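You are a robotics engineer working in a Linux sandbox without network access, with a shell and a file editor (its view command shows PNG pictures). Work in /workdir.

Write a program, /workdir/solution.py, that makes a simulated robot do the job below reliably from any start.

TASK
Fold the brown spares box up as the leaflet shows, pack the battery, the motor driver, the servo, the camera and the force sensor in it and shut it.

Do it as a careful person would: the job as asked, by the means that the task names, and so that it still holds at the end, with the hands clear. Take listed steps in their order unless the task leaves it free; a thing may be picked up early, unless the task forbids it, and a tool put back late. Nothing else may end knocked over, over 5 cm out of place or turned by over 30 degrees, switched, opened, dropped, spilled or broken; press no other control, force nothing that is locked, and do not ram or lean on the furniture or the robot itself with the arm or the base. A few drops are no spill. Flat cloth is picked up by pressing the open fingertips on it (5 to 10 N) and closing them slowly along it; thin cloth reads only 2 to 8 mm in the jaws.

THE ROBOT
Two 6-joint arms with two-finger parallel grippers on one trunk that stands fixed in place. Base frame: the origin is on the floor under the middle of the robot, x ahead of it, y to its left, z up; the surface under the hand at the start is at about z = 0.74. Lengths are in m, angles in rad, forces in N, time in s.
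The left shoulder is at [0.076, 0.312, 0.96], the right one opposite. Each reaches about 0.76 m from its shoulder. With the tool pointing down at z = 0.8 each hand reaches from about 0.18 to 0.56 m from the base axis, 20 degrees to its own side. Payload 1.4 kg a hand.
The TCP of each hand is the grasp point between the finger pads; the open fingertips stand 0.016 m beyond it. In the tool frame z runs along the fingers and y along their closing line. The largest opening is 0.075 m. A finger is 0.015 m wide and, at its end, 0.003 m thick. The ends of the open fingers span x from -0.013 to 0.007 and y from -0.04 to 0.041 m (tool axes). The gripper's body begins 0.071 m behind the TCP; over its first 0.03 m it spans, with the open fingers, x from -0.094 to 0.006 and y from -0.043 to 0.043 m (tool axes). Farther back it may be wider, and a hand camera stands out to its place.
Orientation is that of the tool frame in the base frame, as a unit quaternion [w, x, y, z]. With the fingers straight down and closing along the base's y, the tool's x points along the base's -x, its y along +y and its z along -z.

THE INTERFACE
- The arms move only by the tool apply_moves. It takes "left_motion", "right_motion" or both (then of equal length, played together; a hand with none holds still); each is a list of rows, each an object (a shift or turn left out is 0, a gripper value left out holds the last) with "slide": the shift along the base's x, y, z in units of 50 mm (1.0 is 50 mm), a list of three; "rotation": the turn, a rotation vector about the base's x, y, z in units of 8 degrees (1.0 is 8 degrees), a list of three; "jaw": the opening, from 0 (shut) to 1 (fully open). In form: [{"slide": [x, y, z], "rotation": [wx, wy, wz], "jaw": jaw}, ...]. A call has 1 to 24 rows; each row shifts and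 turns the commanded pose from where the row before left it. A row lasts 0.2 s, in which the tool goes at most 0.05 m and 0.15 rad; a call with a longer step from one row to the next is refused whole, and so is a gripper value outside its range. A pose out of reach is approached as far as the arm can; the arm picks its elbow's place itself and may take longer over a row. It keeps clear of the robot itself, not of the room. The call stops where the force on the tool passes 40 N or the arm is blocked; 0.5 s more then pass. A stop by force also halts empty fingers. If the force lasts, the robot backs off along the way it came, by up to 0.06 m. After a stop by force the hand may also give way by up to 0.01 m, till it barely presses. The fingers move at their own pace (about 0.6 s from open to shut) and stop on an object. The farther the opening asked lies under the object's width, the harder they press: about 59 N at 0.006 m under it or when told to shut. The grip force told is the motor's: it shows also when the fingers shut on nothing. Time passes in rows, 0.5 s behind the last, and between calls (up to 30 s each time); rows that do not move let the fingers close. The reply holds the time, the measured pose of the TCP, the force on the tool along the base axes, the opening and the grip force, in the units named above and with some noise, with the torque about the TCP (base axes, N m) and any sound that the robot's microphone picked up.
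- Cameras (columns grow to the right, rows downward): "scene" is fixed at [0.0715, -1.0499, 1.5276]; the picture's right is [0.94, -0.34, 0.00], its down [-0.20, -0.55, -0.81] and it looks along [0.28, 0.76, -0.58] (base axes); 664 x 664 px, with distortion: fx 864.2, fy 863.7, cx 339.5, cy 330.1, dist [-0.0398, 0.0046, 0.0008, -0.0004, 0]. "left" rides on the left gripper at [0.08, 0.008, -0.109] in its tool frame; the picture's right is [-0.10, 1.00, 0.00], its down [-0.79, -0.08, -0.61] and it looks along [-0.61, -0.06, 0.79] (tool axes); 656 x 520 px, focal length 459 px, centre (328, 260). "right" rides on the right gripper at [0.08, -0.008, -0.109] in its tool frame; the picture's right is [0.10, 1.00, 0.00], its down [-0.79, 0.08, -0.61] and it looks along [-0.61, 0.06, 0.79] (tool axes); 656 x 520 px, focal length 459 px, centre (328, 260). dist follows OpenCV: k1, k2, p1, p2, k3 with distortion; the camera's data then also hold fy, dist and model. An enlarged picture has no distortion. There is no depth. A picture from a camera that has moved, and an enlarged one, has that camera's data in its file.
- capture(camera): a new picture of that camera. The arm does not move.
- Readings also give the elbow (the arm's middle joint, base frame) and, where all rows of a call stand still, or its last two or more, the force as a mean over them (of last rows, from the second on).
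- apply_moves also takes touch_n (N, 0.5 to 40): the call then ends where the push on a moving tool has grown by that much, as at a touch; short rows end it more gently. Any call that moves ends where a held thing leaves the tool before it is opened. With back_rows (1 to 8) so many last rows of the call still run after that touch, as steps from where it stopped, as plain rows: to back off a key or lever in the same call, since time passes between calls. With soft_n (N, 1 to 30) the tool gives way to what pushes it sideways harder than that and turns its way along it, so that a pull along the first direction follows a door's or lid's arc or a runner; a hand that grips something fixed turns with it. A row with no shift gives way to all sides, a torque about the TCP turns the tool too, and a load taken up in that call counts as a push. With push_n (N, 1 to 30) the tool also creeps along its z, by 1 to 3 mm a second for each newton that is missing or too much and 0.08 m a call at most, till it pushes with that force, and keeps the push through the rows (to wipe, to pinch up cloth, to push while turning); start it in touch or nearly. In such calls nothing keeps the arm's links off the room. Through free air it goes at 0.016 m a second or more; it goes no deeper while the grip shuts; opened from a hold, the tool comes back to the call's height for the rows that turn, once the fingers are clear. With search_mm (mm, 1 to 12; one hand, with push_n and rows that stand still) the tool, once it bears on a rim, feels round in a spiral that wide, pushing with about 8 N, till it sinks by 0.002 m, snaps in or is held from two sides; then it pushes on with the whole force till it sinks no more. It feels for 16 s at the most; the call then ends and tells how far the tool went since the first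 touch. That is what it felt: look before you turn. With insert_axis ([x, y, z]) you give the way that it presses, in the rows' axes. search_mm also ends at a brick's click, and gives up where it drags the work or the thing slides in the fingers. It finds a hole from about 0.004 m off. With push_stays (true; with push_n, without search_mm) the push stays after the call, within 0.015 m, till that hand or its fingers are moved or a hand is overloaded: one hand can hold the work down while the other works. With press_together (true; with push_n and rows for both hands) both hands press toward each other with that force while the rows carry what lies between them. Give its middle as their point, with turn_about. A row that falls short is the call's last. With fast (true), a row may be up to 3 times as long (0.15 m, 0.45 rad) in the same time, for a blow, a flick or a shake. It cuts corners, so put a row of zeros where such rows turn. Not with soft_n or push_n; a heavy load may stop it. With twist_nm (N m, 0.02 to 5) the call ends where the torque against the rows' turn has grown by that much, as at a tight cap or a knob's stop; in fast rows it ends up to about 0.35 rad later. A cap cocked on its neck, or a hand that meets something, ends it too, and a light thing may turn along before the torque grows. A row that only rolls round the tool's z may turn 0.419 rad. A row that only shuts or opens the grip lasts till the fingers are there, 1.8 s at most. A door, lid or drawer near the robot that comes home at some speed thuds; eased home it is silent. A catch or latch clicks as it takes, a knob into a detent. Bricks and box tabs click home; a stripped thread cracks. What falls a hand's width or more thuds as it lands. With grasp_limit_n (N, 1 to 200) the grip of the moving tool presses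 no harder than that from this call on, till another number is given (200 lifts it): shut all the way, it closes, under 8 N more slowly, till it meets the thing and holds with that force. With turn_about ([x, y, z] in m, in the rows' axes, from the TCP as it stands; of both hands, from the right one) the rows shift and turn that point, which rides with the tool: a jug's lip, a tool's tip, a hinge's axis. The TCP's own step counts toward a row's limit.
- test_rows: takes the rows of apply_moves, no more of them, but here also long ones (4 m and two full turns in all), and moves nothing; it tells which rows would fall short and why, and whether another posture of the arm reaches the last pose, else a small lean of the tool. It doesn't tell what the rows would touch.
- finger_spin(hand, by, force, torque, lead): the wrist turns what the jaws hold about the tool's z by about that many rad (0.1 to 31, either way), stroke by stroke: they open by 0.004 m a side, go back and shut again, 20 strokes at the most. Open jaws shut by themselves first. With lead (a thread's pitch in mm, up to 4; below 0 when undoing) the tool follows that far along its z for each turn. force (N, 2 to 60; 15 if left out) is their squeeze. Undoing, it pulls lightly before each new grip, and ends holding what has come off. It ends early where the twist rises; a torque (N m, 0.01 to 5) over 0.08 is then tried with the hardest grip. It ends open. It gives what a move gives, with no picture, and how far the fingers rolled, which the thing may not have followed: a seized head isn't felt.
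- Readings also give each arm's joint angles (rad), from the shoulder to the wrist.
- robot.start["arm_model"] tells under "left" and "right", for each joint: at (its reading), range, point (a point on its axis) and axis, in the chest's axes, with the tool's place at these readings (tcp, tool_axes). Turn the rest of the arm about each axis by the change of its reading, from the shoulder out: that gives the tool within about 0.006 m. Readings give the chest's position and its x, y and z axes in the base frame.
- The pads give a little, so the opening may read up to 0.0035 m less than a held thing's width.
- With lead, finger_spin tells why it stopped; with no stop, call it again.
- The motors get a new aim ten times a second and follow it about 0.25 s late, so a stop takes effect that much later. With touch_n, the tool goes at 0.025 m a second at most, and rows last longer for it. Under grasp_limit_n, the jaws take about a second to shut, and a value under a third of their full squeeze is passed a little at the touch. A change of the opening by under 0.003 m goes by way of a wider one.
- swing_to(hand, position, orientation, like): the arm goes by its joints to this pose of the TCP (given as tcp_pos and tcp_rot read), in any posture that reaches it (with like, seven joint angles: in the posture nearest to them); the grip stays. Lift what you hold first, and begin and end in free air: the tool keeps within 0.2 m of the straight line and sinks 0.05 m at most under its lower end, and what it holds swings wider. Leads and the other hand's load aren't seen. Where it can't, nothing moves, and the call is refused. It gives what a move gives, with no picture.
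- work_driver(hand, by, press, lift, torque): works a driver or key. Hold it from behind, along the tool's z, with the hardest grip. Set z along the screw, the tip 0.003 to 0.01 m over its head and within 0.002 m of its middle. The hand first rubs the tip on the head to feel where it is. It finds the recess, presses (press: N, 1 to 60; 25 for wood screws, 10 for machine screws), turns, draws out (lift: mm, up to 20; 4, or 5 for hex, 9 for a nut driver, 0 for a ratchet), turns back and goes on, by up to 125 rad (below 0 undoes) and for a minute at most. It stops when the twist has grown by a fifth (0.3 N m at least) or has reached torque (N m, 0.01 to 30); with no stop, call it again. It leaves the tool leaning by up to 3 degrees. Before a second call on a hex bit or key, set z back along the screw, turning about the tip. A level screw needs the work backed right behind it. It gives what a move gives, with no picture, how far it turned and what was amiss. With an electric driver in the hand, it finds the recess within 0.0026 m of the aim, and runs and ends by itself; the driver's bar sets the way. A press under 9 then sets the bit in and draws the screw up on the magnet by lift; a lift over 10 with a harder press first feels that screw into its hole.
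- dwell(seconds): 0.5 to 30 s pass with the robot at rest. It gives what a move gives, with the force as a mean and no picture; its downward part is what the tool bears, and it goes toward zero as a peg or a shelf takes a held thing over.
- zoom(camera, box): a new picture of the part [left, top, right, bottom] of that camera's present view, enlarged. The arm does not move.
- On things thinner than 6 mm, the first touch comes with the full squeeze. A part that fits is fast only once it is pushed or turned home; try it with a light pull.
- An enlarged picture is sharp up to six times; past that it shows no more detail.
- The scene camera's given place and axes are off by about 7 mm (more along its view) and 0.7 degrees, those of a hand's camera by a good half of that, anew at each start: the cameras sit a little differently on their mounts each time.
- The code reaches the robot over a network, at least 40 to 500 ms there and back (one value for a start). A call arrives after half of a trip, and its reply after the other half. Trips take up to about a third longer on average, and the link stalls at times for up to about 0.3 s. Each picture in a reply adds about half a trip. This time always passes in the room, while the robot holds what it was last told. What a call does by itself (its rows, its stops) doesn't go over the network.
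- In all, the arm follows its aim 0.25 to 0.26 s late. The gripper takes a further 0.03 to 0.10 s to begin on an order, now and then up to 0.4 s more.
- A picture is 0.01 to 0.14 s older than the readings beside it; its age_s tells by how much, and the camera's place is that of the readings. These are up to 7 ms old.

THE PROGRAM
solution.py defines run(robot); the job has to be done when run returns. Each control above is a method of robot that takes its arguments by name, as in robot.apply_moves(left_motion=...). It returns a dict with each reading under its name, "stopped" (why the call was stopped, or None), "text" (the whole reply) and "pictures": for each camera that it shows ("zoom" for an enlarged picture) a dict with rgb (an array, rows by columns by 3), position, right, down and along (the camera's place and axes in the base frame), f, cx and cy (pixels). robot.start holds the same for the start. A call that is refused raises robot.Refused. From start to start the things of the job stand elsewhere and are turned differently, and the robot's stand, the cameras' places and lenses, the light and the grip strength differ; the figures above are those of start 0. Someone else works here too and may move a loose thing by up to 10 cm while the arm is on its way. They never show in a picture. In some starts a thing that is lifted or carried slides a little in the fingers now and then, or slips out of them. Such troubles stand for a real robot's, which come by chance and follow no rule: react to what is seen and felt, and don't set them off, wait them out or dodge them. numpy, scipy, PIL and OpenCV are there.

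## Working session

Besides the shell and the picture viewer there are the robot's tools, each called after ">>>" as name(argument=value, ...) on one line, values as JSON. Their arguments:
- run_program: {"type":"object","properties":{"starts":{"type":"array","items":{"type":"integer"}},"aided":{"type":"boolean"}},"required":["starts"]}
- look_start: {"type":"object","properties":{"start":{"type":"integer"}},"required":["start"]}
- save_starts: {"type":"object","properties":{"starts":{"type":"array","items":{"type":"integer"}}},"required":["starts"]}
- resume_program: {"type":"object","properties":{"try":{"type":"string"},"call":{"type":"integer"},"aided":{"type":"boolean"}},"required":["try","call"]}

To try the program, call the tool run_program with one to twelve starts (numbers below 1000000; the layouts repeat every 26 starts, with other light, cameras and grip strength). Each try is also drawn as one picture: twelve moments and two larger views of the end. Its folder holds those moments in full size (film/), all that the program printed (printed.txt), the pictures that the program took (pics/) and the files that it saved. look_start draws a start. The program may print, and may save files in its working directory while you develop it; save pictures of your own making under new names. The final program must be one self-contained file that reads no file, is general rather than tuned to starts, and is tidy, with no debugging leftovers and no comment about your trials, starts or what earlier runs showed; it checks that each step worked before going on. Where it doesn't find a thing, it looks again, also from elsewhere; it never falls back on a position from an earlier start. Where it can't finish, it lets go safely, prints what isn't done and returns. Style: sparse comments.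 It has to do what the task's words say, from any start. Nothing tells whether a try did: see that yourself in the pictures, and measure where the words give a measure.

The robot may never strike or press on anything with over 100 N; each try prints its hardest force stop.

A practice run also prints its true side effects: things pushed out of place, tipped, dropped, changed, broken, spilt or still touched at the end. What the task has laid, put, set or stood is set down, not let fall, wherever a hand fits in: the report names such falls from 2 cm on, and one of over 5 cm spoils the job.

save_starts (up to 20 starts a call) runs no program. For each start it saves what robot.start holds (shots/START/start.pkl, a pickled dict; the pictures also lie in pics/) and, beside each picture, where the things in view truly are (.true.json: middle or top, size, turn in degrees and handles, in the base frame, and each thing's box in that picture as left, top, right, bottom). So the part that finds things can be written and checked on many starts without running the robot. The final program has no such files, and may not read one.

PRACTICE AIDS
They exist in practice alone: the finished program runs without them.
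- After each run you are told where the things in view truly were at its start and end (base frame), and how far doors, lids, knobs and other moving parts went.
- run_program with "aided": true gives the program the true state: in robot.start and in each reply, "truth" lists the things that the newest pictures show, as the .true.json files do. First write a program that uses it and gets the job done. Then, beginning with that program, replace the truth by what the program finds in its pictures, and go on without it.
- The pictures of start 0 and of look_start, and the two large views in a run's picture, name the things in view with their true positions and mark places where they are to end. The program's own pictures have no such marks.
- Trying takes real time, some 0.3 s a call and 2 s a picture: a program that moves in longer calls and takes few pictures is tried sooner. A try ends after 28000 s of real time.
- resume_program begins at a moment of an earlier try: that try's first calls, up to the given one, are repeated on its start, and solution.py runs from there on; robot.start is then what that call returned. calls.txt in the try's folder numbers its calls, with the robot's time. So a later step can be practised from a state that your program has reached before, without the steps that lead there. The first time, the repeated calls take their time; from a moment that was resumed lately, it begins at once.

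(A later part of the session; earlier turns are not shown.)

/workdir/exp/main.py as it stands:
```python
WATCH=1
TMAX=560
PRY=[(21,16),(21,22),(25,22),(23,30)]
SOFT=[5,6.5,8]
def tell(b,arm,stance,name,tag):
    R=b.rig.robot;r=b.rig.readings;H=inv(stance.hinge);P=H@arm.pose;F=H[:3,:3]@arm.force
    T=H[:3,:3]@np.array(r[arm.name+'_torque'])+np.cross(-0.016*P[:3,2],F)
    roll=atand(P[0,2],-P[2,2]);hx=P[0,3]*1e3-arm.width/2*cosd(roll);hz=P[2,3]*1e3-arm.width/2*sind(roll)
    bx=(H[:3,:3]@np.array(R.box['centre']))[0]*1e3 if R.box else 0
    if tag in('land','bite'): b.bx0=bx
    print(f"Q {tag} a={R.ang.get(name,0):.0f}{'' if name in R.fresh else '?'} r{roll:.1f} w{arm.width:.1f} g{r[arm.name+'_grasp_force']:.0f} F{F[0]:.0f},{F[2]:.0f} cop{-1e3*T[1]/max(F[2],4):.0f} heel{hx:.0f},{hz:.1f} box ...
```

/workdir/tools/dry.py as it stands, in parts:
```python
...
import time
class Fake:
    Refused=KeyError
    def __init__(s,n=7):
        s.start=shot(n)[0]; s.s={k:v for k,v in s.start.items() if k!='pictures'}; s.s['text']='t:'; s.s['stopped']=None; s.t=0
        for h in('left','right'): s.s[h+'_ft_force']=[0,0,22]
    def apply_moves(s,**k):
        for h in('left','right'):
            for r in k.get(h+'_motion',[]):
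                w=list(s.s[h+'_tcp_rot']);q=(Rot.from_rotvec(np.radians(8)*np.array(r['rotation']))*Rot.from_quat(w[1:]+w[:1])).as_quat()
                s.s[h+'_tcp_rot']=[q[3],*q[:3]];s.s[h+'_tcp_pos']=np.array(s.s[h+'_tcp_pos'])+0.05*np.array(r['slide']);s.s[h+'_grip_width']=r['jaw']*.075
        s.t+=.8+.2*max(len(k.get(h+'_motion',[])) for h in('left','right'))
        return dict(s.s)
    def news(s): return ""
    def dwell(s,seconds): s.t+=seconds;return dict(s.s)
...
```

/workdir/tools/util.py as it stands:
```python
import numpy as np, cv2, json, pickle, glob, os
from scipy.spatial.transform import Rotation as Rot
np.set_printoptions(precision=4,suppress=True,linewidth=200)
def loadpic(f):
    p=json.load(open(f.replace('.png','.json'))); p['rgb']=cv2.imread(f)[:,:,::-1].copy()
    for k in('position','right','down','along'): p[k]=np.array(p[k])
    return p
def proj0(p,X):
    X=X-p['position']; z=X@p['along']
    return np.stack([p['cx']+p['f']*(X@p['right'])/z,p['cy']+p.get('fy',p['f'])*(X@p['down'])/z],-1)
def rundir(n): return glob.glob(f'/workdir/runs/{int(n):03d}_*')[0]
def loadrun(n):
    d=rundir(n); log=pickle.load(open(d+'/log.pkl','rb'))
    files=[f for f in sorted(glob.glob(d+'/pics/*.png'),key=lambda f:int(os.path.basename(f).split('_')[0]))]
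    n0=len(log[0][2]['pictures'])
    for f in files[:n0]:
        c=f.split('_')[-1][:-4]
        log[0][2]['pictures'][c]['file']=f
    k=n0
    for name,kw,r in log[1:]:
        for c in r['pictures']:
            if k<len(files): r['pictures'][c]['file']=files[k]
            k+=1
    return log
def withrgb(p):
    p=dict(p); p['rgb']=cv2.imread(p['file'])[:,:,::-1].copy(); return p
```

```bash
cd /workdir && cat >> tools/dev.py <<'E'
PRY=[(21,22)];SOFT=[6]
def tell(*a): pass
E
timeout 500 ./py tools/dry2.py all 2 2>&1 | grep -v "^hold\|^pick\|^packed\|^solo" | tail -22 | cut -c1-150
```

```text
=== layout 2
site 0.33 [416.  30.] [-62.475  -29.4334  71.8349 118.2592  54.8472] [ 364.  109.  625.  243.  374. -364.  563. -426.  663.  369.]
room [0.022 0.021 0.072 0.118 0.055] [[0.38, 0.46], [0.54, 0.44], [0.37, -0.36], [0.56, -0.43], [0.66, 0.37]] 36.400000000000006
Traceback (most recent call last):
  File "/workdir/tools/dry2.py", line 37, in <module>
    if sys.argv[1]=='all': b.fold_tray();b.fold_lid()
                           ~~~~~~~~~~~^^
  File "<string>", line 1933, in fold_tray
  File "<string>", line 1919, in stand_up
  File "<string>", line 1886, in insist
  File "<string>", line 1915, in step
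  File "<string>", line 1908, in lift_edge
  File "<string>", line 1886, in insist
  File "<string>", line 1909, in <lambda>
  File "<string>", line 1538, in pry
AttributeError: 'Fake' object has no attribute 'n'
```

```bash
cd /workdir && sed -i 's/^class Fake:/class Fake:\n    n=0/' tools/dry.py && timeout 500 ./py tools/dry2.py all 2 2>&1 | grep -v "^hold\|^pick\|^packed\|^solo" | tail -32 | cut -c1-100 | tr '\n' ';'
```

```text
=== layout 2;site 0.33 [416.  30.] [-62.475  -29.4334  71.8349 118.2592  54.8472] [ 364.  109.  625.  243.  374. ;room [0.022 0.021 0.072 0.118 0.055] [[0.38, 0.46], [0.54, 0.44], [0.37, -0.36], [0.56, -0.43], [0.6;Q pry left side 21 22 0;Q crease left side 6 12 25 37;Q crease left side 6 33 31 37;Q pry right side 21 22 0;Q crease right side 6 12 25 42;Q crease right side 6 38 34 42;Q pry inner wall 21 22 0;Q pry inner wall 21 22 12;Q pry right wing 21 22 0;Q crease right wing 6 12 33 42;Q crease right wing 6 72 59 29;Q pry left wing 21 22 0;Q crease left wing 6 12 33 32;Q crease left wing 6 36 40 32;Q crease left wing 6 72 59 29;Q pry flap 21 22 0;Q crease flap 6 12 33 42;[[35.0, 36.0, 0], [2.0, -28.0, -90], [-40.0, 31.0, 0], [46.0, -27.0, 90], [-48.0, -26.0, 90]];shut? 0 [];sim 545 116 71 cpu 33 plan 0.3;
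```

```bash
cd /workdir && sed -i 's/TMAX=560/TMAX=1080/' exp/main.py && ./mk main
```

```text
(no output)
```

>>> run_program(starts=[0,1,2,3,5,6,8,9,10,11], aided=true)

```text
start 0: the program ran to its end; ended at 1083 s after 524 calls; force stops 5, the hardest at 46 N; side effects: none; picture: runs/076_start0/film.png
truly, at the start (base frame, m): brown spares box middle [0.412, -0.065, 0.741], turned 19.0 degrees; battery middle [0.443, 0.382, 0.749], turned -148.0 degrees; brown spares box inside top [0.411, -0.064, 0.743], turned 19.0 degrees; motor driver middle [0.536, 0.402, 0.749], turned 115.0 degrees; servo middle [0.472, -0.353, 0.75], turned 67.0 degrees; camera middle [0.286, -0.376, 0.75], turned 87.0 degrees; force sensor middle [0.426, 0.291, 0.749], turned -47.0 degrees; brown spares box left side middle [0.302, -0.102, 0.741], turned to 0.0 degrees (shut 90.0, open 0.0); brown spares box left front ear middle [0.338, -0.209, 0.741], turned to -0.0 degrees (shut 90.0, open 0.0); brown spares box left back ear middle [0.267, 0.002, 0.741], turned to 0.0 degrees (shut 90.0, open 0.0); brown spares box front wall middle [0.447, -0.17, 0.741], turned to -0.0 degrees (shut 90.0, open 0.0); brown spares box back wall middle [0.376, 0.04, 0.741], turned to -0.0 degrees (shut 90.0, open 0.0); brown spares box wall top middle [0.456, -0.196, 0.741], turned to -0.0 degrees (shut 90.0, open 0.0); brown spares box inner wall middle [0.464, -0.222, 0.741], turned to 0.0 degrees (shut 90.0, open 0.0); brown spares box right side middle [0.521, -0.028, 0.741], turned to 0.0 degrees (shut 90.0, open 0.0); brown spares box left lid wing middle [0.242, 0.109, 0.741], turned to 0.0 degrees (shut 90.0, open 0.0)
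truly, at the end (base frame, m): brown spares box middle [0.38, 0.027, 0.742], turned -2.0 degrees; battery middle [0.44, 0.465, 0.749], turned 149.0 degrees; brown spares box inside top [0.38, 0.028, 0.743], turned -2.0 degrees; motor driver middle [0.536, 0.402, 0.749], turned 115.0 degrees; servo middle [0.472, -0.353, 0.75], turned 67.0 degrees; camera middle [0.286, -0.376, 0.75], turned 87.0 degrees; force sensor middle [0.342, 0.467, 0.749], turned 36.0 degrees; brown spares box left lid wing middle [0.284, 0.249, 0.751], turned to 30.9 degrees (shut 90.0, open 0.0); brown spares box wall top middle [0.377, -0.057, 0.79], turned to 80.8 degrees (shut 90.0, open 0.0); brown spares box inner wall middle [0.377, -0.053, 0.767], turned to 98.2 degrees (shut 90.0, open 0.0); brown spares box front wall middle [0.377, -0.06, 0.766], turned to 89.5 degrees (shut 90.0, open 0.0); brown spares box right front ear middle [0.44, -0.059, 0.766], turned to 89.6 degrees (shut 90.0, open 0.0); brown spares box lid middle [0.387, 0.243, 0.741], turned to 0.1 degrees (shut 90.0, open 0.0); brown spares box left side middle [0.288, 0.03, 0.766], turned to 88.7 degrees (shut 90.0, open 0.0); brown spares box right side middle [0.472, 0.024, 0.766], turned to 88.7 degrees (shut 90.0, open 0.0); brown spares box lid flap middle [0.39, 0.344, 0.742], turned to 0.4 degrees (shut 90.0, open 0.0)
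truly, parts that move: brown spares box left side turns from 90 (shut) to 0 (open) degrees: 0 at the start, 0 to 138.2 on the way, 88.7 at the end; brown spares box left front ear turns from 90 (shut) to 0 (open) degrees: -0 at the start, -7.7 to 144.6 on the way, 89.6 at the end; brown spares box left back ear turns from 90 (shut) to 0 (open) degrees: 0 at the start, -7.7 to 172 on the way, 90.2 at the end; brown spares box front wall turns from 90 (shut) to 0 (open) degrees: -0 at the start, -0.2 to 91 on the way, 89.5 at the end; brown spares box back wall turns from 90 (shut) to 0 (open) degrees: -0 at the start, -0.3 to 0.2 on the way, -0 at the end; brown spares box wall top turns from 90 (shut) to 0 (open) degrees: -0 at the start, -0.1 to 97.9 on the way, 80.8 at the end; brown spares box inner wall turns from 90 (shut) to 0 (open) degrees: 0 at the start, -1.3 to 99.7 on the way, 98.2 at the end; brown spares box right side turns from 90 (shut) to 0 (open) degrees: 0 at the start, 0 to 141.7 on the way, 88.7 at the end

start 1: the program ran to its end; ended at 346 s after 203 calls; force stops 5, the hardest at 47 N; side effects: none; picture: runs/076_start1/film.png
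truly, at the start (base frame, m): brown spares box middle [0.545, 0.104, 0.741], turned 17.0 degrees; battery middle [0.515, 0.478, 0.749], turned -34.0 degrees; brown spares box inside top [0.545, 0.106, 0.743], turned 17.0 degrees; motor driver middle [0.658, 0.487, 0.749], turned -159.0 degrees; servo middle [0.411, -0.229, 0.75], turned -115.0 degrees; camera middle [0.488, -0.173, 0.75], turned -130.0 degrees; force sensor middle [0.635, 0.397, 0.749], turned 128.0 degrees; brown spares box lid flap middle [0.451, 0.407, 0.741], turned to 0.0 degrees (shut 90.0, open 0.0); brown spares box left lid wing middle [0.379, 0.282, 0.741], turned to 0.0 degrees (shut 90.0, open 0.0); brown spares box lid middle [0.481, 0.31, 0.741], turned to 0.0 degrees (shut 90.0, open 0.0)
truly, at the end (base frame, m): brown spares box middle [0.482, 0.081, 0.741], turned -3.0 degrees; battery middle [0.515, 0.478, 0.749], turned -34.0 degrees; brown spares box inside top [0.482, 0.082, 0.743], turned -3.0 degrees; motor driver middle [0.658, 0.487, 0.749], turned -159.0 degrees; servo middle [0.411, -0.229, 0.75], turned -115.0 degrees; camera middle [0.488, -0.173, 0.75], turned -130.0 degrees; force sensor middle [0.635, 0.397, 0.749], turned 128.0 degrees; brown spares box left lid wing middle [0.386, 0.305, 0.742], turned to 1.4 degrees (shut 90.0, open 0.0); brown spares box left back ear middle [0.376, 0.196, 0.756], turned to 1.2 degrees (shut 90.0, open 0.0); brown spares box lid flap middle [0.497, 0.398, 0.742], turned to 0.2 degrees (shut 90.0, open 0.0); brown spares box lid middle [0.492, 0.297, 0.742], turned to -0.1 degrees (shut 90.0, open 0.0); brown spares box back wall middle [0.487, 0.191, 0.742], turned to 0.1 degrees (shut 90.0, open 0.0); brown spares box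 left side middle [0.371, 0.086, 0.756], turned to 35.6 degrees (shut 90.0, open 0.0); brown spares box right lid wing middle [0.597, 0.295, 0.742], turned to 0.2 degrees (shut 90.0, open 0.0); brown spares box inner wall middle [0.474, -0.084, 0.742], turned to -0.0 degrees (shut 90.0, open 0.0); brown spares box right back ear middle [0.602, 0.185, 0.742], turned to 0.2 degrees (shut 90.0, open 0.0)
truly, parts that move: brown spares box lid flap turns from 90 (shut) to 0 (open) degrees: 0 at the start, 0 to 0.2 on the way, 0.2 at the end; brown spares box left lid wing turns from 90 (shut) to 0 (open) degrees: 0 at the start, 0 to 1.5 on the way, 1.4 at the end; brown spares box lid turns from 90 (shut) to 0 (open) degrees: 0 at the start, -0.3 to 0 on the way, -0.1 at the end; brown spares box left back ear turns from 90 (shut) to 0 (open) degrees: 0 at the start, 0 to 1.3 on the way, 1.2 at the end; brown spares box back wall turns from 90 (shut) to 0 (open) degrees: -0 at the start, -0 to 0.3 on the way, 0.1 at the end; brown spares box left side turns from 90 (shut) to 0 (open) degrees: 0 at the start, 0 to 79.3 on the way, 35.6 at the end; brown spares box right lid wing turns from 90 (shut) to 0 (open) degrees: 0 at the start, 0 to 0.2 on the way, 0.2 at the end; brown spares box left front ear turns from 90 (shut) to 0 (open) degrees: -0 at the start, -0 to -0 on the way, 0 at the end

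start 2: the program ran to its end; ended at 338 s after 165 calls; force stops 0; side effects: none; picture: runs/076_start2/film.png
truly, at the start (base frame, m): brown spares box middle [0.471, -0.113, 0.741], turned -18.0 degrees; battery middle [0.364, 0.109, 0.749], turned -49.0 degrees; brown spares box inside top [0.471, -0.112, 0.743], turned -18.0 degrees; motor driver middle [0.625, 0.243, 0.749], turned 14.0 degrees; servo middle [0.374, -0.364, 0.75], turned -76.0 degrees; camera middle [0.563, -0.426, 0.75], turned 99.0 degrees; force sensor middle [0.663, 0.369, 0.749], turned 91.0 degrees; brown spares box left front ear middle [0.326, -0.184, 0.741], turned to -0.0 degrees (shut 90.0, open 0.0); brown spares box left side middle [0.361, -0.077, 0.741], turned to 0.0 degrees (shut 90.0, open 0.0); brown spares box front wall middle [0.436, -0.218, 0.741], turned to -0.0 degrees (shut 90.0, open 0.0); brown spares box wall top middle [0.428, -0.245, 0.741], turned to -0.0 degrees (shut 90.0, open 0.0); brown spares box inner wall middle [0.419, -0.27, 0.741], turned to 0.0 degrees (shut 90.0, open 0.0); brown spares box left back ear middle [0.395, 0.027, 0.741], turned to 0.0 degrees (shut 90.0, open 0.0); brown spares box back wall middle [0.505, -0.008, 0.741], turned to -0.0 degrees (shut 90.0, open 0.0); brown spares box right front ear middle [0.546, -0.256, 0.741], turned to -0.0 degrees (shut 90.0, open 0.0); brown spares box right side middle [0.581, -0.149, 0.741], turned to 0.0 degrees (shut 90.0, open 0.0)
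truly, at the end (base frame, m): brown spares box middle [0.47, 0.031, 0.741], turned -1.0 degrees; brown spares box inside top [0.47, 0.033, 0.743], turned -1.0 degrees; motor driver middle [0.54, 0.435, 0.749], turned 0.0 degrees; servo middle [0.374, -0.364, 0.75], turned -76.0 degrees; camera middle [0.563, -0.426, 0.75], turned 99.0 degrees; force sensor middle [0.663, 0.369, 0.749], turned 91.0 degrees; brown spares box left lid wing middle [0.368, 0.252, 0.742], turned to 0.6 degrees (shut 90.0, open 0.0); brown spares box lid flap middle [0.475, 0.348, 0.742], turned to 0.4 degrees (shut 90.0, open 0.0); brown spares box lid middle [0.474, 0.247, 0.742], turned to -0.1 degrees (shut 90.0, open 0.0); brown spares box left back ear middle [0.374, 0.143, 0.765], turned to -0.1 degrees (shut 90.0, open 0.0); brown spares box left front ear middle [0.37, -0.08, 0.765], turned to -0.2 degrees (shut 90.0, open 0.0); brown spares box back wall middle [0.472, 0.142, 0.742], turned to 0.1 degrees (shut 90.0, open 0.0); brown spares box inner wall middle [0.467, -0.134, 0.742], turned to 0.0 degrees (shut 90.0, open 0.0); brown spares box right lid wing middle [0.579, 0.248, 0.742], turned to 0.4 degrees (shut 90.0, open 0.0); brown spares box wall top middle [0.467, -0.107, 0.742], turned to 0.0 degrees (shut 90.0, open 0.0); brown spares box left side middle [0.372, 0.033, 0.765], turned to 76.0 degrees (shut 90.0, open 0.0)
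truly, parts that move: brown spares box left front ear turns from 90 (shut) to 0 (open) degrees: -0 at the start, -0.2 to -0 on the way, -0.2 at the end; brown spares box left side turns from 90 (shut) to 0 (open) degrees: 0 at the start, 0 to 133.7 on the way, 76 at the end; brown spares box front wall turns from 90 (shut) to 0 (open) degrees: -0 at the start, -0 to 0.6 on the way, 0.2 at the end; brown spares box wall top turns from 90 (shut) to 0 (open) degrees: -0 at the start, -0 to -0 on the way, 0 at the end; brown spares box inner wall turns from 90 (shut) to 0 (open) degrees: 0 at the start, 0 to 0 on the way, 0 at the end; brown spares box left back ear turns from 90 (shut) to 0 (open) degrees: 0 at the start, -0.1 to 0.1 on the way, -0.1 at the end; brown spares box back wall turns from 90 (shut) to 0 (open) degrees: -0 at the start, -0 to 0.3 on the way, 0.1 at the end; brown spares box right front ear turns from 90 (shut) to 0 (open) degrees: -0 at the start, -0 to 0.2 on the way, 0.2 at the end

start 3: the program ran to its end; ended at 956 s after 416 calls; force stops 0; side effects: none; picture: runs/076_start3/film.png
truly, at the start (base frame, m): brown spares box middle [0.538, -0.122, 0.741], turned 37.0 degrees; battery middle [0.425, 0.28, 0.749], turned 21.0 degrees; brown spares box inside top [0.537, -0.12, 0.743], turned 37.0 degrees; motor driver middle [0.615, 0.308, 0.749], turned 154.0 degrees; servo middle [0.366, -0.368, 0.75], turned -116.0 degrees; camera middle [0.355, -0.26, 0.75], turned -77.0 degrees; force sensor middle [0.669, 0.179, 0.749], turned 52.0 degrees; brown spares box left back ear middle [0.38, -0.104, 0.741], turned to 0.0 degrees (shut 90.0, open 0.0); brown spares box left side middle [0.446, -0.192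, 0.741], turned to 0.0 degrees (shut 90.0, open 0.0); brown spares box left lid wing middle [0.321, -0.011, 0.741], turned to 0.0 degrees (shut 90.0, open 0.0); brown spares box back wall middle [0.471, -0.033, 0.741], turned to -0.0 degrees (shut 90.0, open 0.0); brown spares box left front ear middle [0.514, -0.281, 0.741], turned to -0.0 degrees (shut 90.0, open 0.0); brown spares box lid middle [0.408, 0.051, 0.741], turned to 0.0 degrees (shut 90.0, open 0.0); brown spares box front wall middle [0.605, -0.21, 0.741], turned to -0.0 degrees (shut 90.0, open 0.0); brown spares box wall top middle [0.622, -0.232, 0.741], turned to -0.0 degrees (shut 90.0, open 0.0); brown spares box inner wall middle [0.638, -0.253, 0.741], turned to 0.0 degrees (shut 90.0, open 0.0)
truly, at the end (base frame, m): brown spares box middle [0.367, 0.041, 0.741], turned 1.0 degrees; brown spares box inside top [0.367, 0.043, 0.743], turned 1.0 degrees; motor driver middle [0.615, 0.308, 0.749], turned 154.0 degrees; servo middle [0.366, -0.368, 0.75], turned -116.0 degrees; camera middle [0.355, -0.26, 0.75], turned -77.0 degrees; force sensor middle [0.669, 0.179, 0.749], turned 52.0 degrees; brown spares box left lid wing middle [0.258, 0.259, 0.742], turned to 0.2 degrees (shut 90.0, open 0.0); brown spares box lid middle [0.364, 0.257, 0.742], turned to -0.0 degrees (shut 90.0, open 0.0); brown spares box left back ear middle [0.297, 0.123, 0.77], turned to 90.4 degrees (shut 90.0, open 0.0); brown spares box back wall middle [0.366, 0.152, 0.742], turned to 0.0 degrees (shut 90.0, open 0.0); brown spares box right back ear middle [0.435, 0.125, 0.77], turned to 90.2 degrees (shut 90.0, open 0.0); brown spares box wall top middle [0.369, -0.076, 0.783], turned to 31.9 degrees (shut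 90.0, open 0.0); brown spares box inner wall middle [0.369, -0.055, 0.796], turned to 72.2 degrees (shut 90.0, open 0.0); brown spares box front wall middle [0.369, -0.061, 0.76], turned to 51.4 degrees (shut 90.0, open 0.0); brown spares box left front ear middle [0.301, -0.048, 0.77], turned to 80.1 degrees (shut 90.0, open 0.0); brown spares box left side middle [0.272, 0.04, 0.765], turned to 80.3 degrees (shut 90.0, open 0.0)
truly, parts that move: brown spares box left back ear turns from 90 (shut) to 0 (open) degrees: 0 at the start, -1.1 to 172 on the way, 90.4 at the end; brown spares box left side turns from 90 (shut) to 0 (open) degrees: 0 at the start, 0 to 136.7 on the way, 80.3 at the end; brown spares box left lid wing turns from 90 (shut) to 0 (open) degrees: 0 at the start, 0 to 0.4 on the way, 0.2 at the end; brown spares box back wall turns from 90 (shut) to 0 (open) degrees: -0 at the start, -0.1 to 0.4 on the way, 0 at the end; brown spares box left front ear turns from 90 (shut) to 0 (open) degrees: -0 at the start, -4.5 to 146.2 on the way, 80.1 at the end; brown spares box lid turns from 90 (shut) to 0 (open) degrees: 0 at the start, -0.3 to 0.1 on the way, -0 at the end; brown spares box front wall turns from 90 (shut) to 0 (open) degrees: -0 at the start, -1 to 91.4 on the way, 51.4 at the end; brown spares box wall top turns from 90 (shut) to 0 (open) degrees: -0 at the start, -1 to 61 on the way, 31.9 at the end

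start 5: the program ran to its end; ended at 1083 s after 460 calls; force stops 4, the hardest at 42 N; side effects: none; picture: runs/076_start5/film.png
truly, at the start (base frame, m): brown spares box middle [0.417, 0.04, 0.741], turned -167.0 degrees; battery middle [0.638, 0.213, 0.749], turned -47.0 degrees; brown spares box inside top [0.417, 0.038, 0.743], turned -167.0 degrees; motor driver middle [0.53, 0.43, 0.749], turned 95.0 degrees; servo middle [0.284, -0.336, 0.75], turned 121.0 degrees; camera middle [0.278, -0.207, 0.75], turned 38.0 degrees; force sensor middle [0.37, 0.374, 0.749], turned -64.0 degrees; brown spares box right side middle [0.304, 0.014, 0.741], turned to 0.0 degrees (shut 90.0, open 0.0); brown spares box right back ear middle [0.328, -0.093, 0.741], turned to 0.0 degrees (shut 90.0, open 0.0); brown spares box right front ear middle [0.279, 0.124, 0.741], turned to -0.0 degrees (shut 90.0, open 0.0); brown spares box back wall middle [0.441, -0.068, 0.741], turned to -0.0 degrees (shut 90.0, open 0.0); brown spares box right lid wing middle [0.362, -0.197, 0.741], turned to 0.0 degrees (shut 90.0, open 0.0); brown spares box lid middle [0.465, -0.171, 0.741], turned to 0.0 degrees (shut 90.0, open 0.0); brown spares box front wall middle [0.392, 0.148, 0.741], turned to -0.0 degrees (shut 90.0, open 0.0); brown spares box wall top middle [0.386, 0.175, 0.741], turned to -0.0 degrees (shut 90.0, open 0.0); brown spares box inner wall middle [0.38, 0.201, 0.741], turned to 0.0 degrees (shut 90.0, open 0.0)
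truly, at the end (base frame, m): brown spares box middle [0.391, 0.08, 0.741], turned -178.0 degrees; battery middle [0.638, 0.213, 0.749], turned -47.0 degrees; brown spares box inside top [0.391, 0.078, 0.743], turned -178.0 degrees; servo middle [0.284, -0.336, 0.75], turned 121.0 degrees; camera middle [0.505, -0.331, 0.75], turned 0.0 degrees; brown spares box wall top middle [0.387, 0.163, 0.79], turned to 77.6 degrees (shut 90.0, open 0.0); brown spares box inner wall middle [0.387, 0.159, 0.767], turned to 101.3 degrees (shut 90.0, open 0.0); brown spares box front wall middle [0.387, 0.167, 0.766], turned to 89.5 degrees (shut 90.0, open 0.0); brown spares box lid middle [0.4, -0.136, 0.741], turned to -0.0 degrees (shut 90.0, open 0.0); brown spares box right side middle [0.299, 0.076, 0.766], turned to 88.6 degrees (shut 90.0, open 0.0); brown spares box lid flap middle [0.404, -0.237, 0.742], turned to 0.7 degrees (shut 90.0, open 0.0); brown spares box left side middle [0.483, 0.084, 0.766], turned to 88.6 degrees (shut 90.0, open 0.0); brown spares box left lid wing middle [0.484, -0.136, 0.76], turned to 98.1 degrees (shut 90.0, open 0.0); brown spares box right lid wing middle [0.297, -0.144, 0.751], turned to 31.5 degrees (shut 90.0, open 0.0); brown spares box right back ear middle [0.329, -0.006, 0.766], turned to 89.3 degrees (shut 90.0, open 0.0); brown spares box left back ear middle [0.459, 0.0, 0.766], turned to 91.1 degrees (shut 90.0, open 0.0)
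truly, parts that move: brown spares box right side turns from 90 (shut) to 0 (open) degrees: 0 at the start, 0 to 135.1 on the way, 88.6 at the end; brown spares box right back ear turns from 90 (shut) to 0 (open) degrees: 0 at the start, -1.5 to 172 on the way, 89.3 at the end; brown spares box right front ear turns from 90 (shut) to 0 (open) degrees: -0 at the start, -1.5 to 102.9 on the way, 89.6 at the end; brown spares box back wall turns from 90 (shut) to 0 (open) degrees: -0 at the start, -0.5 to 0.5 on the way, -0 at the end; brown spares box right lid wing turns from 90 (shut) to 0 (open) degrees: 0 at the start, 0 to 86.6 on the way, 31.5 at the end; brown spares box lid turns from 90 (shut) to 0 (open) degrees: 0 at the start, -0.2 to 0.4 on the way, -0 at the end; brown spares box front wall turns from 90 (shut) to 0 (open) degrees: -0 at the start, -1 to 92.4 on the way, 89.5 at the end; brown spares box wall top turns from 90 (shut) to 0 (open) degrees: -0 at the start, -0.2 to 79.4 on the way, 77.6 at the end

start 6: the program ran to its end; ended at 494 s after 221 calls; force stops 0; side effects: none; picture: runs/076_start6/film.png
truly, at the start (base frame, m): brown spares box middle [0.493, -0.056, 0.741], turned 5.0 degrees; battery middle [0.562, 0.362, 0.749], turned 32.0 degrees; brown spares box inside top [0.493, -0.054, 0.743], turned 5.0 degrees; motor driver middle [0.703, 0.38, 0.749], turned 8.0 degrees; servo middle [0.323, -0.168, 0.75], turned 46.0 degrees; camera middle [0.313, -0.285, 0.75], turned -98.0 degrees; force sensor middle [0.356, 0.337, 0.749], turned 55.0 degrees; brown spares box left side middle [0.378, -0.065, 0.741], turned to 0.0 degrees (shut 90.0, open 0.0); brown spares box left front ear middle [0.387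, -0.177, 0.741], turned to -0.0 degrees (shut 90.0, open 0.0); brown spares box left back ear middle [0.369, 0.044, 0.741], turned to 0.0 degrees (shut 90.0, open 0.0); brown spares box front wall middle [0.502, -0.166, 0.741], turned to -0.0 degrees (shut 90.0, open 0.0); brown spares box wall top middle [0.505, -0.193, 0.741], turned to -0.0 degrees (shut 90.0, open 0.0); brown spares box back wall middle [0.484, 0.055, 0.741], turned to -0.0 degrees (shut 90.0, open 0.0); brown spares box left lid wing middle [0.369, 0.154, 0.741], turned to 0.0 degrees (shut 90.0, open 0.0); brown spares box inner wall middle [0.507, -0.22, 0.741], turned to 0.0 degrees (shut 90.0, open 0.0); brown spares box lid flap middle [0.466, 0.26, 0.741], turned to 0.0 degrees (shut 90.0, open 0.0)
truly, at the end (base frame, m): brown spares box middle [0.459, 0.043, 0.741], turned 7.0 degrees; battery middle [0.565, 0.368, 0.749], turned 30.0 degrees; motor driver middle [0.703, 0.38, 0.749], turned 8.0 degrees; servo middle [0.409, -0.276, 0.75], turned 2.0 degrees; camera middle [0.313, -0.285, 0.75], turned -98.0 degrees; force sensor middle [0.366, 0.458, 0.749], turned 141.0 degrees; brown spares box lid flap middle [0.421, 0.358, 0.742], turned to 0.3 degrees (shut 90.0, open 0.0); brown spares box left lid wing middle [0.328, 0.248, 0.742], turned to 1.3 degrees (shut 90.0, open 0.0); brown spares box lid middle [0.433, 0.257, 0.742], turned to -0.1 degrees (shut 90.0, open 0.0); brown spares box left back ear middle [0.336, 0.139, 0.756], turned to 1.1 degrees (shut 90.0, open 0.0); brown spares box right lid wing middle [0.538, 0.273, 0.742], turned to 0.2 degrees (shut 90.0, open 0.0); brown spares box back wall middle [0.446, 0.153, 0.742], turned to 0.1 degrees (shut 90.0, open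 0.0); brown spares box left front ear middle [0.362, -0.082, 0.756], turned to 0.0 degrees (shut 90.0, open 0.0); brown spares box inner wall middle [0.478, -0.121, 0.742], turned to -0.1 degrees (shut 90.0, open 0.0); brown spares box wall top middle [0.475, -0.095, 0.742], turned to -0.0 degrees (shut 90.0, open 0.0); brown spares box right back ear middle [0.56, 0.166, 0.742], turned to 0.1 degrees (shut 90.0, open 0.0)
truly, parts that move: brown spares box left side turns from 90 (shut) to 0 (open) degrees: 0 at the start, 0 to 78.3 on the way, 36.3 at the end; brown spares box left front ear turns from 90 (shut) to 0 (open) degrees: -0 at the start, -0 to -0 on the way, 0 at the end; brown spares box left back ear turns from 90 (shut) to 0 (open) degrees: 0 at the start, 0 to 1.2 on the way, 1.1 at the end; brown spares box front wall turns from 90 (shut) to 0 (open) degrees: -0 at the start, -0 to 1 on the way, 0.6 at the end; brown spares box wall top turns from 90 (shut) to 0 (open) degrees: -0 at the start, -0 to -0 on the way, -0 at the end; brown spares box back wall turns from 90 (shut) to 0 (open) degrees: -0 at the start, -0 to 0.4 on the way, 0.1 at the end; brown spares box left lid wing turns from 90 (shut) to 0 (open) degrees: 0 at the start, 0 to 1.4 on the way, 1.3 at the end; brown spares box inner wall turns from 90 (shut) to 0 (open) degrees: 0 at the start, -0.1 to 0 on the way, -0.1 at the end

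start 8: the program ran to its end; ended at 1077 s after 422 calls; force stops 1, the hardest at 40 N; side effects: none; picture: runs/076_start8/film.png
truly, at the start (base frame, m): brown spares box middle [0.458, 0.011, 0.741], turned 12.0 degrees; battery middle [0.361, 0.413, 0.749], turned 129.0 degrees; brown spares box inside top [0.458, 0.013, 0.743], turned 12.0 degrees; motor driver middle [0.624, 0.203, 0.749], turned 121.0 degrees; servo middle [0.35, -0.261, 0.75], turned 132.0 degrees; camera middle [0.512, -0.279, 0.75], turned -151.0 degrees; force sensor middle [0.483, 0.374, 0.749], turned -61.0 degrees; brown spares box left front ear middle [0.368, -0.123, 0.741], turned to -0.0 degrees (shut 90.0, open 0.0); brown spares box left side middle [0.345, -0.013, 0.741], turned to 0.0 degrees (shut 90.0, open 0.0); brown spares box left back ear middle [0.322, 0.095, 0.741], turned to 0.0 degrees (shut 90.0, open 0.0); brown spares box left lid wing middle [0.31, 0.204, 0.741], turned to 0.0 degrees (shut 90.0, open 0.0); brown spares box front wall middle [0.481, -0.097, 0.741], turned to -0.0 degrees (shut 90.0, open 0.0); brown spares box wall top middle [0.487, -0.124, 0.741], turned to -0.0 degrees (shut 90.0, open 0.0); brown spares box inner wall middle [0.492, -0.15, 0.741], turned to 0.0 degrees (shut 90.0, open 0.0); brown spares box back wall middle [0.435, 0.119, 0.741], turned to -0.0 degrees (shut 90.0, open 0.0); brown spares box lid middle [0.413, 0.223, 0.741], turned to 0.0 degrees (shut 90.0, open 0.0)
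truly, at the end (base frame, m): brown spares box middle [0.361, 0.033, 0.741], turned 1.0 degrees; battery middle [0.358, 0.465, 0.749], turned 149.0 degrees; brown spares box inside top [0.361, 0.035, 0.743], turned 1.0 degrees; motor driver middle [0.624, 0.203, 0.749], turned 121.0 degrees; servo middle [0.35, -0.261, 0.75], turned 132.0 degrees; camera middle [0.512, -0.279, 0.75], turned -151.0 degrees; brown spares box lid flap middle [0.358, 0.35, 0.742], turned to 0.1 degrees (shut 90.0, open 0.0); brown spares box left lid wing middle [0.253, 0.251, 0.742], turned to 0.2 degrees (shut 90.0, open 0.0); brown spares box lid middle [0.359, 0.249, 0.742], turned to -0.1 degrees (shut 90.0, open 0.0); brown spares box right lid wing middle [0.464, 0.254, 0.742], turned to 0.7 degrees (shut 90.0, open 0.0); brown spares box left back ear middle [0.285, 0.115, 0.774], turned to 91.6 degrees (shut 90.0, open 0.0); brown spares box back wall middle [0.36, 0.144, 0.742], turned to 0.1 degrees (shut 90.0, open 0.0); brown spares box right back ear middle [0.435, 0.116, 0.774], turned to 92.9 degrees (shut 90.0, open 0.0); brown spares box wall top middle [0.362, -0.095, 0.758], turned to 149.3 degrees (shut 90.0, open 0.0); brown spares box front wall middle [0.362, -0.076, 0.749], turned to 18.7 degrees (shut 90.0, open 0.0); brown spares box inner wall middle [0.362, -0.07, 0.752], turned to 28.4 degrees (shut 90.0, open 0.0)
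truly, parts that move: brown spares box left front ear turns from 90 (shut) to 0 (open) degrees: -0 at the start, -1 to 168.9 on the way, 100.2 at the end; brown spares box left side turns from 90 (shut) to 0 (open) degrees: 0 at the start, 0 to 134 on the way, 69 at the end; brown spares box left back ear turns from 90 (shut) to 0 (open) degrees: 0 at the start, -1 to 172 on the way, 91.6 at the end; brown spares box left lid wing turns from 90 (shut) to 0 (open) degrees: 0 at the start, 0 to 0.2 on the way, 0.2 at the end; brown spares box front wall turns from 90 (shut) to 0 (open) degrees: -0 at the start, -0.6 to 124 on the way, 18.7 at the end; brown spares box wall top turns from 90 (shut) to 0 (open) degrees: -0 at the start, -0.3 to 152.4 on the way, 149.3 at the end; brown spares box inner wall turns from 90 (shut) to 0 (open) degrees: 0 at the start, -0.7 to 41.2 on the way, 28.4 at the end; brown spares box back wall turns from 90 (shut) to 0 (open) degrees: -0 at the start, -0.1 to 0.4 on the way, 0.1 at the end

start 9: the program ran to its end; ended at 1062 s after 441 calls; force stops 2, the hardest at 45 N; side effects: none; picture: runs/076_start9/film.png
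truly, at the start (base frame, m): brown spares box middle [0.382, 0.043, 0.741], turned 6.0 degrees; brown spares box inside top [0.381, 0.045, 0.743], turned 6.0 degrees; motor driver middle [0.209, 0.203, 0.749], turned 73.0 degrees; servo middle [0.228, -0.105, 0.75], turned -87.0 degrees; camera middle [0.234, -0.226, 0.75], turned 179.0 degrees; force sensor middle [0.52, 0.401, 0.749], turned -164.0 degrees; brown spares box left side middle [0.267, 0.03, 0.741], turned to 0.0 degrees (shut 90.0, open 0.0); brown spares box left front ear middle [0.279, -0.081, 0.741], turned to -0.0 degrees (shut 90.0, open 0.0); brown spares box left back ear middle [0.254, 0.14, 0.741], turned to 0.0 degrees (shut 90.0, open 0.0); brown spares box front wall middle [0.394, -0.067, 0.741], turned to -0.0 degrees (shut 90.0, open 0.0); brown spares box wall top middle [0.397, -0.094, 0.741], turned to -0.0 degrees (shut 90.0, open 0.0); brown spares box back wall middle [0.369, 0.154, 0.741], turned to -0.0 degrees (shut 90.0, open 0.0); brown spares box lid middle [0.357, 0.258, 0.741], turned to 0.0 degrees (shut 90.0, open 0.0); brown spares box inner wall middle [0.4, -0.121, 0.741], turned to 0.0 degrees (shut 90.0, open 0.0); brown spares box left lid wing middle [0.252, 0.25, 0.741], turned to 0.0 degrees (shut 90.0, open 0.0); brown spares box lid flap middle [0.346, 0.359, 0.741], turned to 0.0 degrees (shut 90.0, open 0.0)
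truly, at the end (base frame, m): brown spares box middle [0.355, 0.064, 0.741], turned -3.0 degrees; brown spares box inside top [0.355, 0.066, 0.743], turned -3.0 degrees; motor driver middle [0.364, 0.494, 0.749], turned -121.0 degrees; servo middle [0.451, -0.222, 0.75], turned -180.0 degrees; camera middle [0.234, -0.226, 0.75], turned 179.0 degrees; force sensor middle [0.52, 0.401, 0.749], turned -164.0 degrees; brown spares box lid flap middle [0.368, 0.381, 0.742], turned to 0.4 degrees (shut 90.0, open 0.0); brown spares box left lid wing middle [0.259, 0.288, 0.742], turned to 0.5 degrees (shut 90.0, open 0.0); brown spares box lid middle [0.364, 0.28, 0.742], turned to -0.0 degrees (shut 90.0, open 0.0); socket middle [0.49, -0.571, 0.974], turned -92.0 degrees; brown spares box left back ear middle [0.279, 0.15, 0.775], turned to 91.1 degrees (shut 90.0, open 0.0); brown spares box right lid wing middle [0.47, 0.279, 0.742], turned to 0.5 degrees (shut 90.0, open 0.0); brown spares box back wall middle [0.359, 0.175, 0.742], turned to 0.0 degrees (shut 90.0, open 0.0); brown spares box right back ear middle [0.426, 0.143, 0.769], turned to 93.1 degrees (shut 90.0, open 0.0); brown spares box inner wall middle [0.349, -0.052, 0.794], turned to 63.4 degrees (shut 90.0, open 0.0); brown spares box left side middle [0.252, 0.069, 0.763], turned to 61.4 degrees (shut 90.0, open 0.0)
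truly, parts that move: brown spares box left side turns from 90 (shut) to 0 (open) degrees: 0 at the start, 0 to 129.6 on the way, 61.4 at the end; brown spares box left front ear turns from 90 (shut) to 0 (open) degrees: -0 at the start, -0.7 to 146.6 on the way, 79.7 at the end; brown spares box left back ear turns from 90 (shut) to 0 (open) degrees: 0 at the start, -0.7 to 172 on the way, 91.1 at the end; brown spares box front wall turns from 90 (shut) to 0 (open) degrees: -0 at the start, -0.2 to 91.6 on the way, 34.6 at the end; brown spares box wall top turns from 90 (shut) to 0 (open) degrees: -0 at the start, -1.2 to 61.4 on the way, 25.8 at the end; brown spares box back wall turns from 90 (shut) to 0 (open) degrees: -0 at the start, -0.1 to 0.4 on the way, 0 at the end; brown spares box lid turns from 90 (shut) to 0 (open) degrees: 0 at the start, -0.4 to 0.1 on the way, -0 at the end; brown spares box inner wall turns from 90 (shut) to 0 (open) degrees: 0 at the start, -0.1 to 132.4 on the way, 63.4 at the end

start 10: the program ran to its end; ended at 391 s after 218 calls; force stops 1, the hardest at 40 N; side effects: none; picture: runs/076_start10/film.png
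truly, at the start (base frame, m): brown spares box middle [0.488, -0.067, 0.741], turned -10.0 degrees; battery middle [0.377, 0.331, 0.749], turned 14.0 degrees; motor driver middle [0.647, 0.394, 0.749], turned -5.0 degrees; servo middle [0.356, -0.32, 0.75], turned -7.0 degrees; camera middle [0.499, -0.322, 0.75], turned -155.0 degrees; force sensor middle [0.727, 0.311, 0.749], turned 101.0 degrees; brown spares box inner wall middle [0.461, -0.23, 0.741], turned to 0.0 degrees (shut 90.0, open 0.0); brown spares box left front ear middle [0.355, -0.159, 0.741], turned to -0.0 degrees (shut 90.0, open 0.0); brown spares box wall top middle [0.465, -0.203, 0.741], turned to -0.0 degrees (shut 90.0, open 0.0); brown spares box front wall middle [0.47, -0.176, 0.741], turned to -0.0 degrees (shut 90.0, open 0.0)
truly, at the end (base frame, m): brown spares box middle [0.334, 0.031, 0.741], turned -3.0 degrees; battery middle [0.385, 0.46, 0.749], turned 0.0 degrees; brown spares box inside top [0.334, 0.033, 0.743], turned -3.0 degrees; motor driver middle [0.647, 0.394, 0.749], turned -5.0 degrees; servo middle [0.356, -0.32, 0.75], turned -7.0 degrees; camera middle [0.499, -0.322, 0.75], turned -155.0 degrees; force sensor middle [0.727, 0.311, 0.749], turned 101.0 degrees; brown spares box lid flap middle [0.348, 0.348, 0.742], turned to 0.2 degrees (shut 90.0, open 0.0); brown spares box left lid wing middle [0.238, 0.255, 0.742], turned to 0.4 degrees (shut 90.0, open 0.0); brown spares box lid middle [0.344, 0.247, 0.742], turned to -0.1 degrees (shut 90.0, open 0.0); brown spares box right lid wing middle [0.449, 0.245, 0.742], turned to 0.3 degrees (shut 90.0, open 0.0); brown spares box left back ear middle [0.24, 0.145, 0.764], turned to -1.1 degrees (shut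 90.0, open 0.0); brown spares box inner wall middle [0.326, -0.134, 0.742], turned to -0.1 degrees (shut 90.0, open 0.0); brown spares box back wall middle [0.339, 0.142, 0.742], turned to 0.0 degrees (shut 90.0, open 0.0); brown spares box wall top middle [0.327, -0.107, 0.742], turned to -0.1 degrees (shut 90.0, open 0.0); brown spares box right back ear middle [0.448, 0.136, 0.758], turned to 0.1 degrees (shut 90.0, open 0.0)
truly, parts that move: brown spares box inner wall turns from 90 (shut) to 0 (open) degrees: 0 at the start, -0.1 to 0 on the way, -0.1 at the end; brown spares box left front ear turns from 90 (shut) to 0 (open) degrees: -0 at the start, -1.3 to 0.1 on the way, -0.8 at the end; brown spares box wall top turns from 90 (shut) to 0 (open) degrees: -0 at the start, -0.1 to -0 on the way, -0.1 at the end; brown spares box front wall turns from 90 (shut) to 0 (open) degrees: -0 at the start, -0 to 1 on the way, 0.5 at the end; brown spares box left lid wing turns from 90 (shut) to 0 (open) degrees: 0 at the start, 0 to 0.5 on the way, 0.4 at the end; brown spares box left back ear turns from 90 (shut) to 0 (open) degrees: 0 at the start, -1.3 to 0.4 on the way, -1.1 at the end; brown spares box left side turns from 90 (shut) to 0 (open) degrees: 0 at the start, 0 to 134.9 on the way, 74.5 at the end; brown spares box lid flap turns from 90 (shut) to 0 (open) degrees: 0 at the start, 0 to 0.3 on the way, 0.2 at the end

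start 11: the program ran to its end; ended at 1086 s after 429 calls; force stops 1, the hardest at 40 N; side effects: spares lid is still touched; picture: runs/076_start11/film.png
truly, at the start (base frame, m): brown spares box middle [0.404, 0.109, 0.741], turned -8.0 degrees; battery middle [0.535, 0.482, 0.749], turned -136.0 degrees; brown spares box inside top [0.404, 0.111, 0.743], turned -8.0 degrees; motor driver middle [0.654, 0.443, 0.749], turned 128.0 degrees; servo middle [0.401, -0.208, 0.75], turned 82.0 degrees; camera middle [0.492, -0.148, 0.75], turned 75.0 degrees; force sensor middle [0.388, 0.479, 0.749], turned -84.0 degrees; brown spares box left front ear middle [0.274, 0.014, 0.741], turned to -0.0 degrees (shut 90.0, open 0.0); brown spares box inner wall middle [0.381, -0.054, 0.741], turned to 0.0 degrees (shut 90.0, open 0.0); brown spares box wall top middle [0.384, -0.027, 0.741], turned to -0.0 degrees (shut 90.0, open 0.0); brown spares box front wall middle [0.388, 0.0, 0.741], turned to -0.0 degrees (shut 90.0, open 0.0); brown spares box left side middle [0.289, 0.126, 0.741], turned to 0.0 degrees (shut 90.0, open 0.0); brown spares box right front ear middle [0.502, -0.018, 0.741], turned to -0.0 degrees (shut 90.0, open 0.0); brown spares box left back ear middle [0.305, 0.235, 0.741], turned to 0.0 degrees (shut 90.0, open 0.0); brown spares box right side middle [0.518, 0.093, 0.741], turned to 0.0 degrees (shut 90.0, open 0.0); brown spares box lid flap middle [0.448, 0.424, 0.741], turned to 0.0 degrees (shut 90.0, open 0.0)
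truly, at the end (base frame, m): brown spares box middle [0.392, 0.071, 0.742], turned -2.0 degrees; brown spares box inside top [0.392, 0.073, 0.743], turned -2.0 degrees; servo middle [0.401, -0.208, 0.75], turned 82.0 degrees; camera middle [0.504, -0.184, 0.75], turned 60.0 degrees; brown spares box left lid wing middle [0.298, 0.295, 0.75], turned to 27.3 degrees (shut 90.0, open 0.0); brown spares box lid middle [0.401, 0.287, 0.741], turned to 0.1 degrees (shut 90.0, open 0.0); brown spares box lid flap middle [0.406, 0.388, 0.742], turned to 0.4 degrees (shut 90.0, open 0.0); brown spares box left back ear middle [0.331, 0.156, 0.766], turned to 91.4 degrees (shut 90.0, open 0.0); brown spares box back wall middle [0.397, 0.182, 0.741], turned to -0.1 degrees (shut 90.0, open 0.0); brown spares box right lid wing middle [0.487, 0.287, 0.76], turned to 93.2 degrees (shut 90.0, open 0.0); brown spares box right back ear middle [0.461, 0.15, 0.766], turned to 93.1 degrees (shut 90.0, open 0.0); brown spares box left side middle [0.3, 0.075, 0.766], turned to 88.7 degrees (shut 90.0, open 0.0); brown spares box right side middle [0.484, 0.067, 0.766], turned to 88.7 degrees (shut 90.0, open 0.0); brown spares box wall top middle [0.388, -0.012, 0.79], turned to 79.1 degrees (shut 90.0, open 0.0); brown spares box front wall middle [0.388, -0.016, 0.766], turned to 89.5 degrees (shut 90.0, open 0.0)
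truly, parts that move: brown spares box left front ear turns from 90 (shut) to 0 (open) degrees: -0 at the start, -4.7 to 147.5 on the way, 89.6 at the end; brown spares box inner wall turns from 90 (shut) to 0 (open) degrees: 0 at the start, -1.3 to 105.2 on the way, 99.9 at the end; brown spares box wall top turns from 90 (shut) to 0 (open) degrees: -0 at the start, -0.1 to 92.1 on the way, 79.1 at the end; brown spares box front wall turns from 90 (shut) to 0 (open) degrees: -0 at the start, -0.8 to 91 on the way, 89.5 at the end; brown spares box left side turns from 90 (shut) to 0 (open) degrees: 0 at the start, 0 to 136.9 on the way, 88.7 at the end; brown spares box right front ear turns from 90 (shut) to 0 (open) degrees: -0 at the start, -8.5 to 147.5 on the way, 89.6 at the end; brown spares box left back ear turns from 90 (shut) to 0 (open) degrees: 0 at the start, -4.7 to 172 on the way, 91.4 at the end; brown spares box right side turns from 90 (shut) to 0 (open) degrees: 0 at the start, 0 to 140.4 on the way, 88.7 at the end
```

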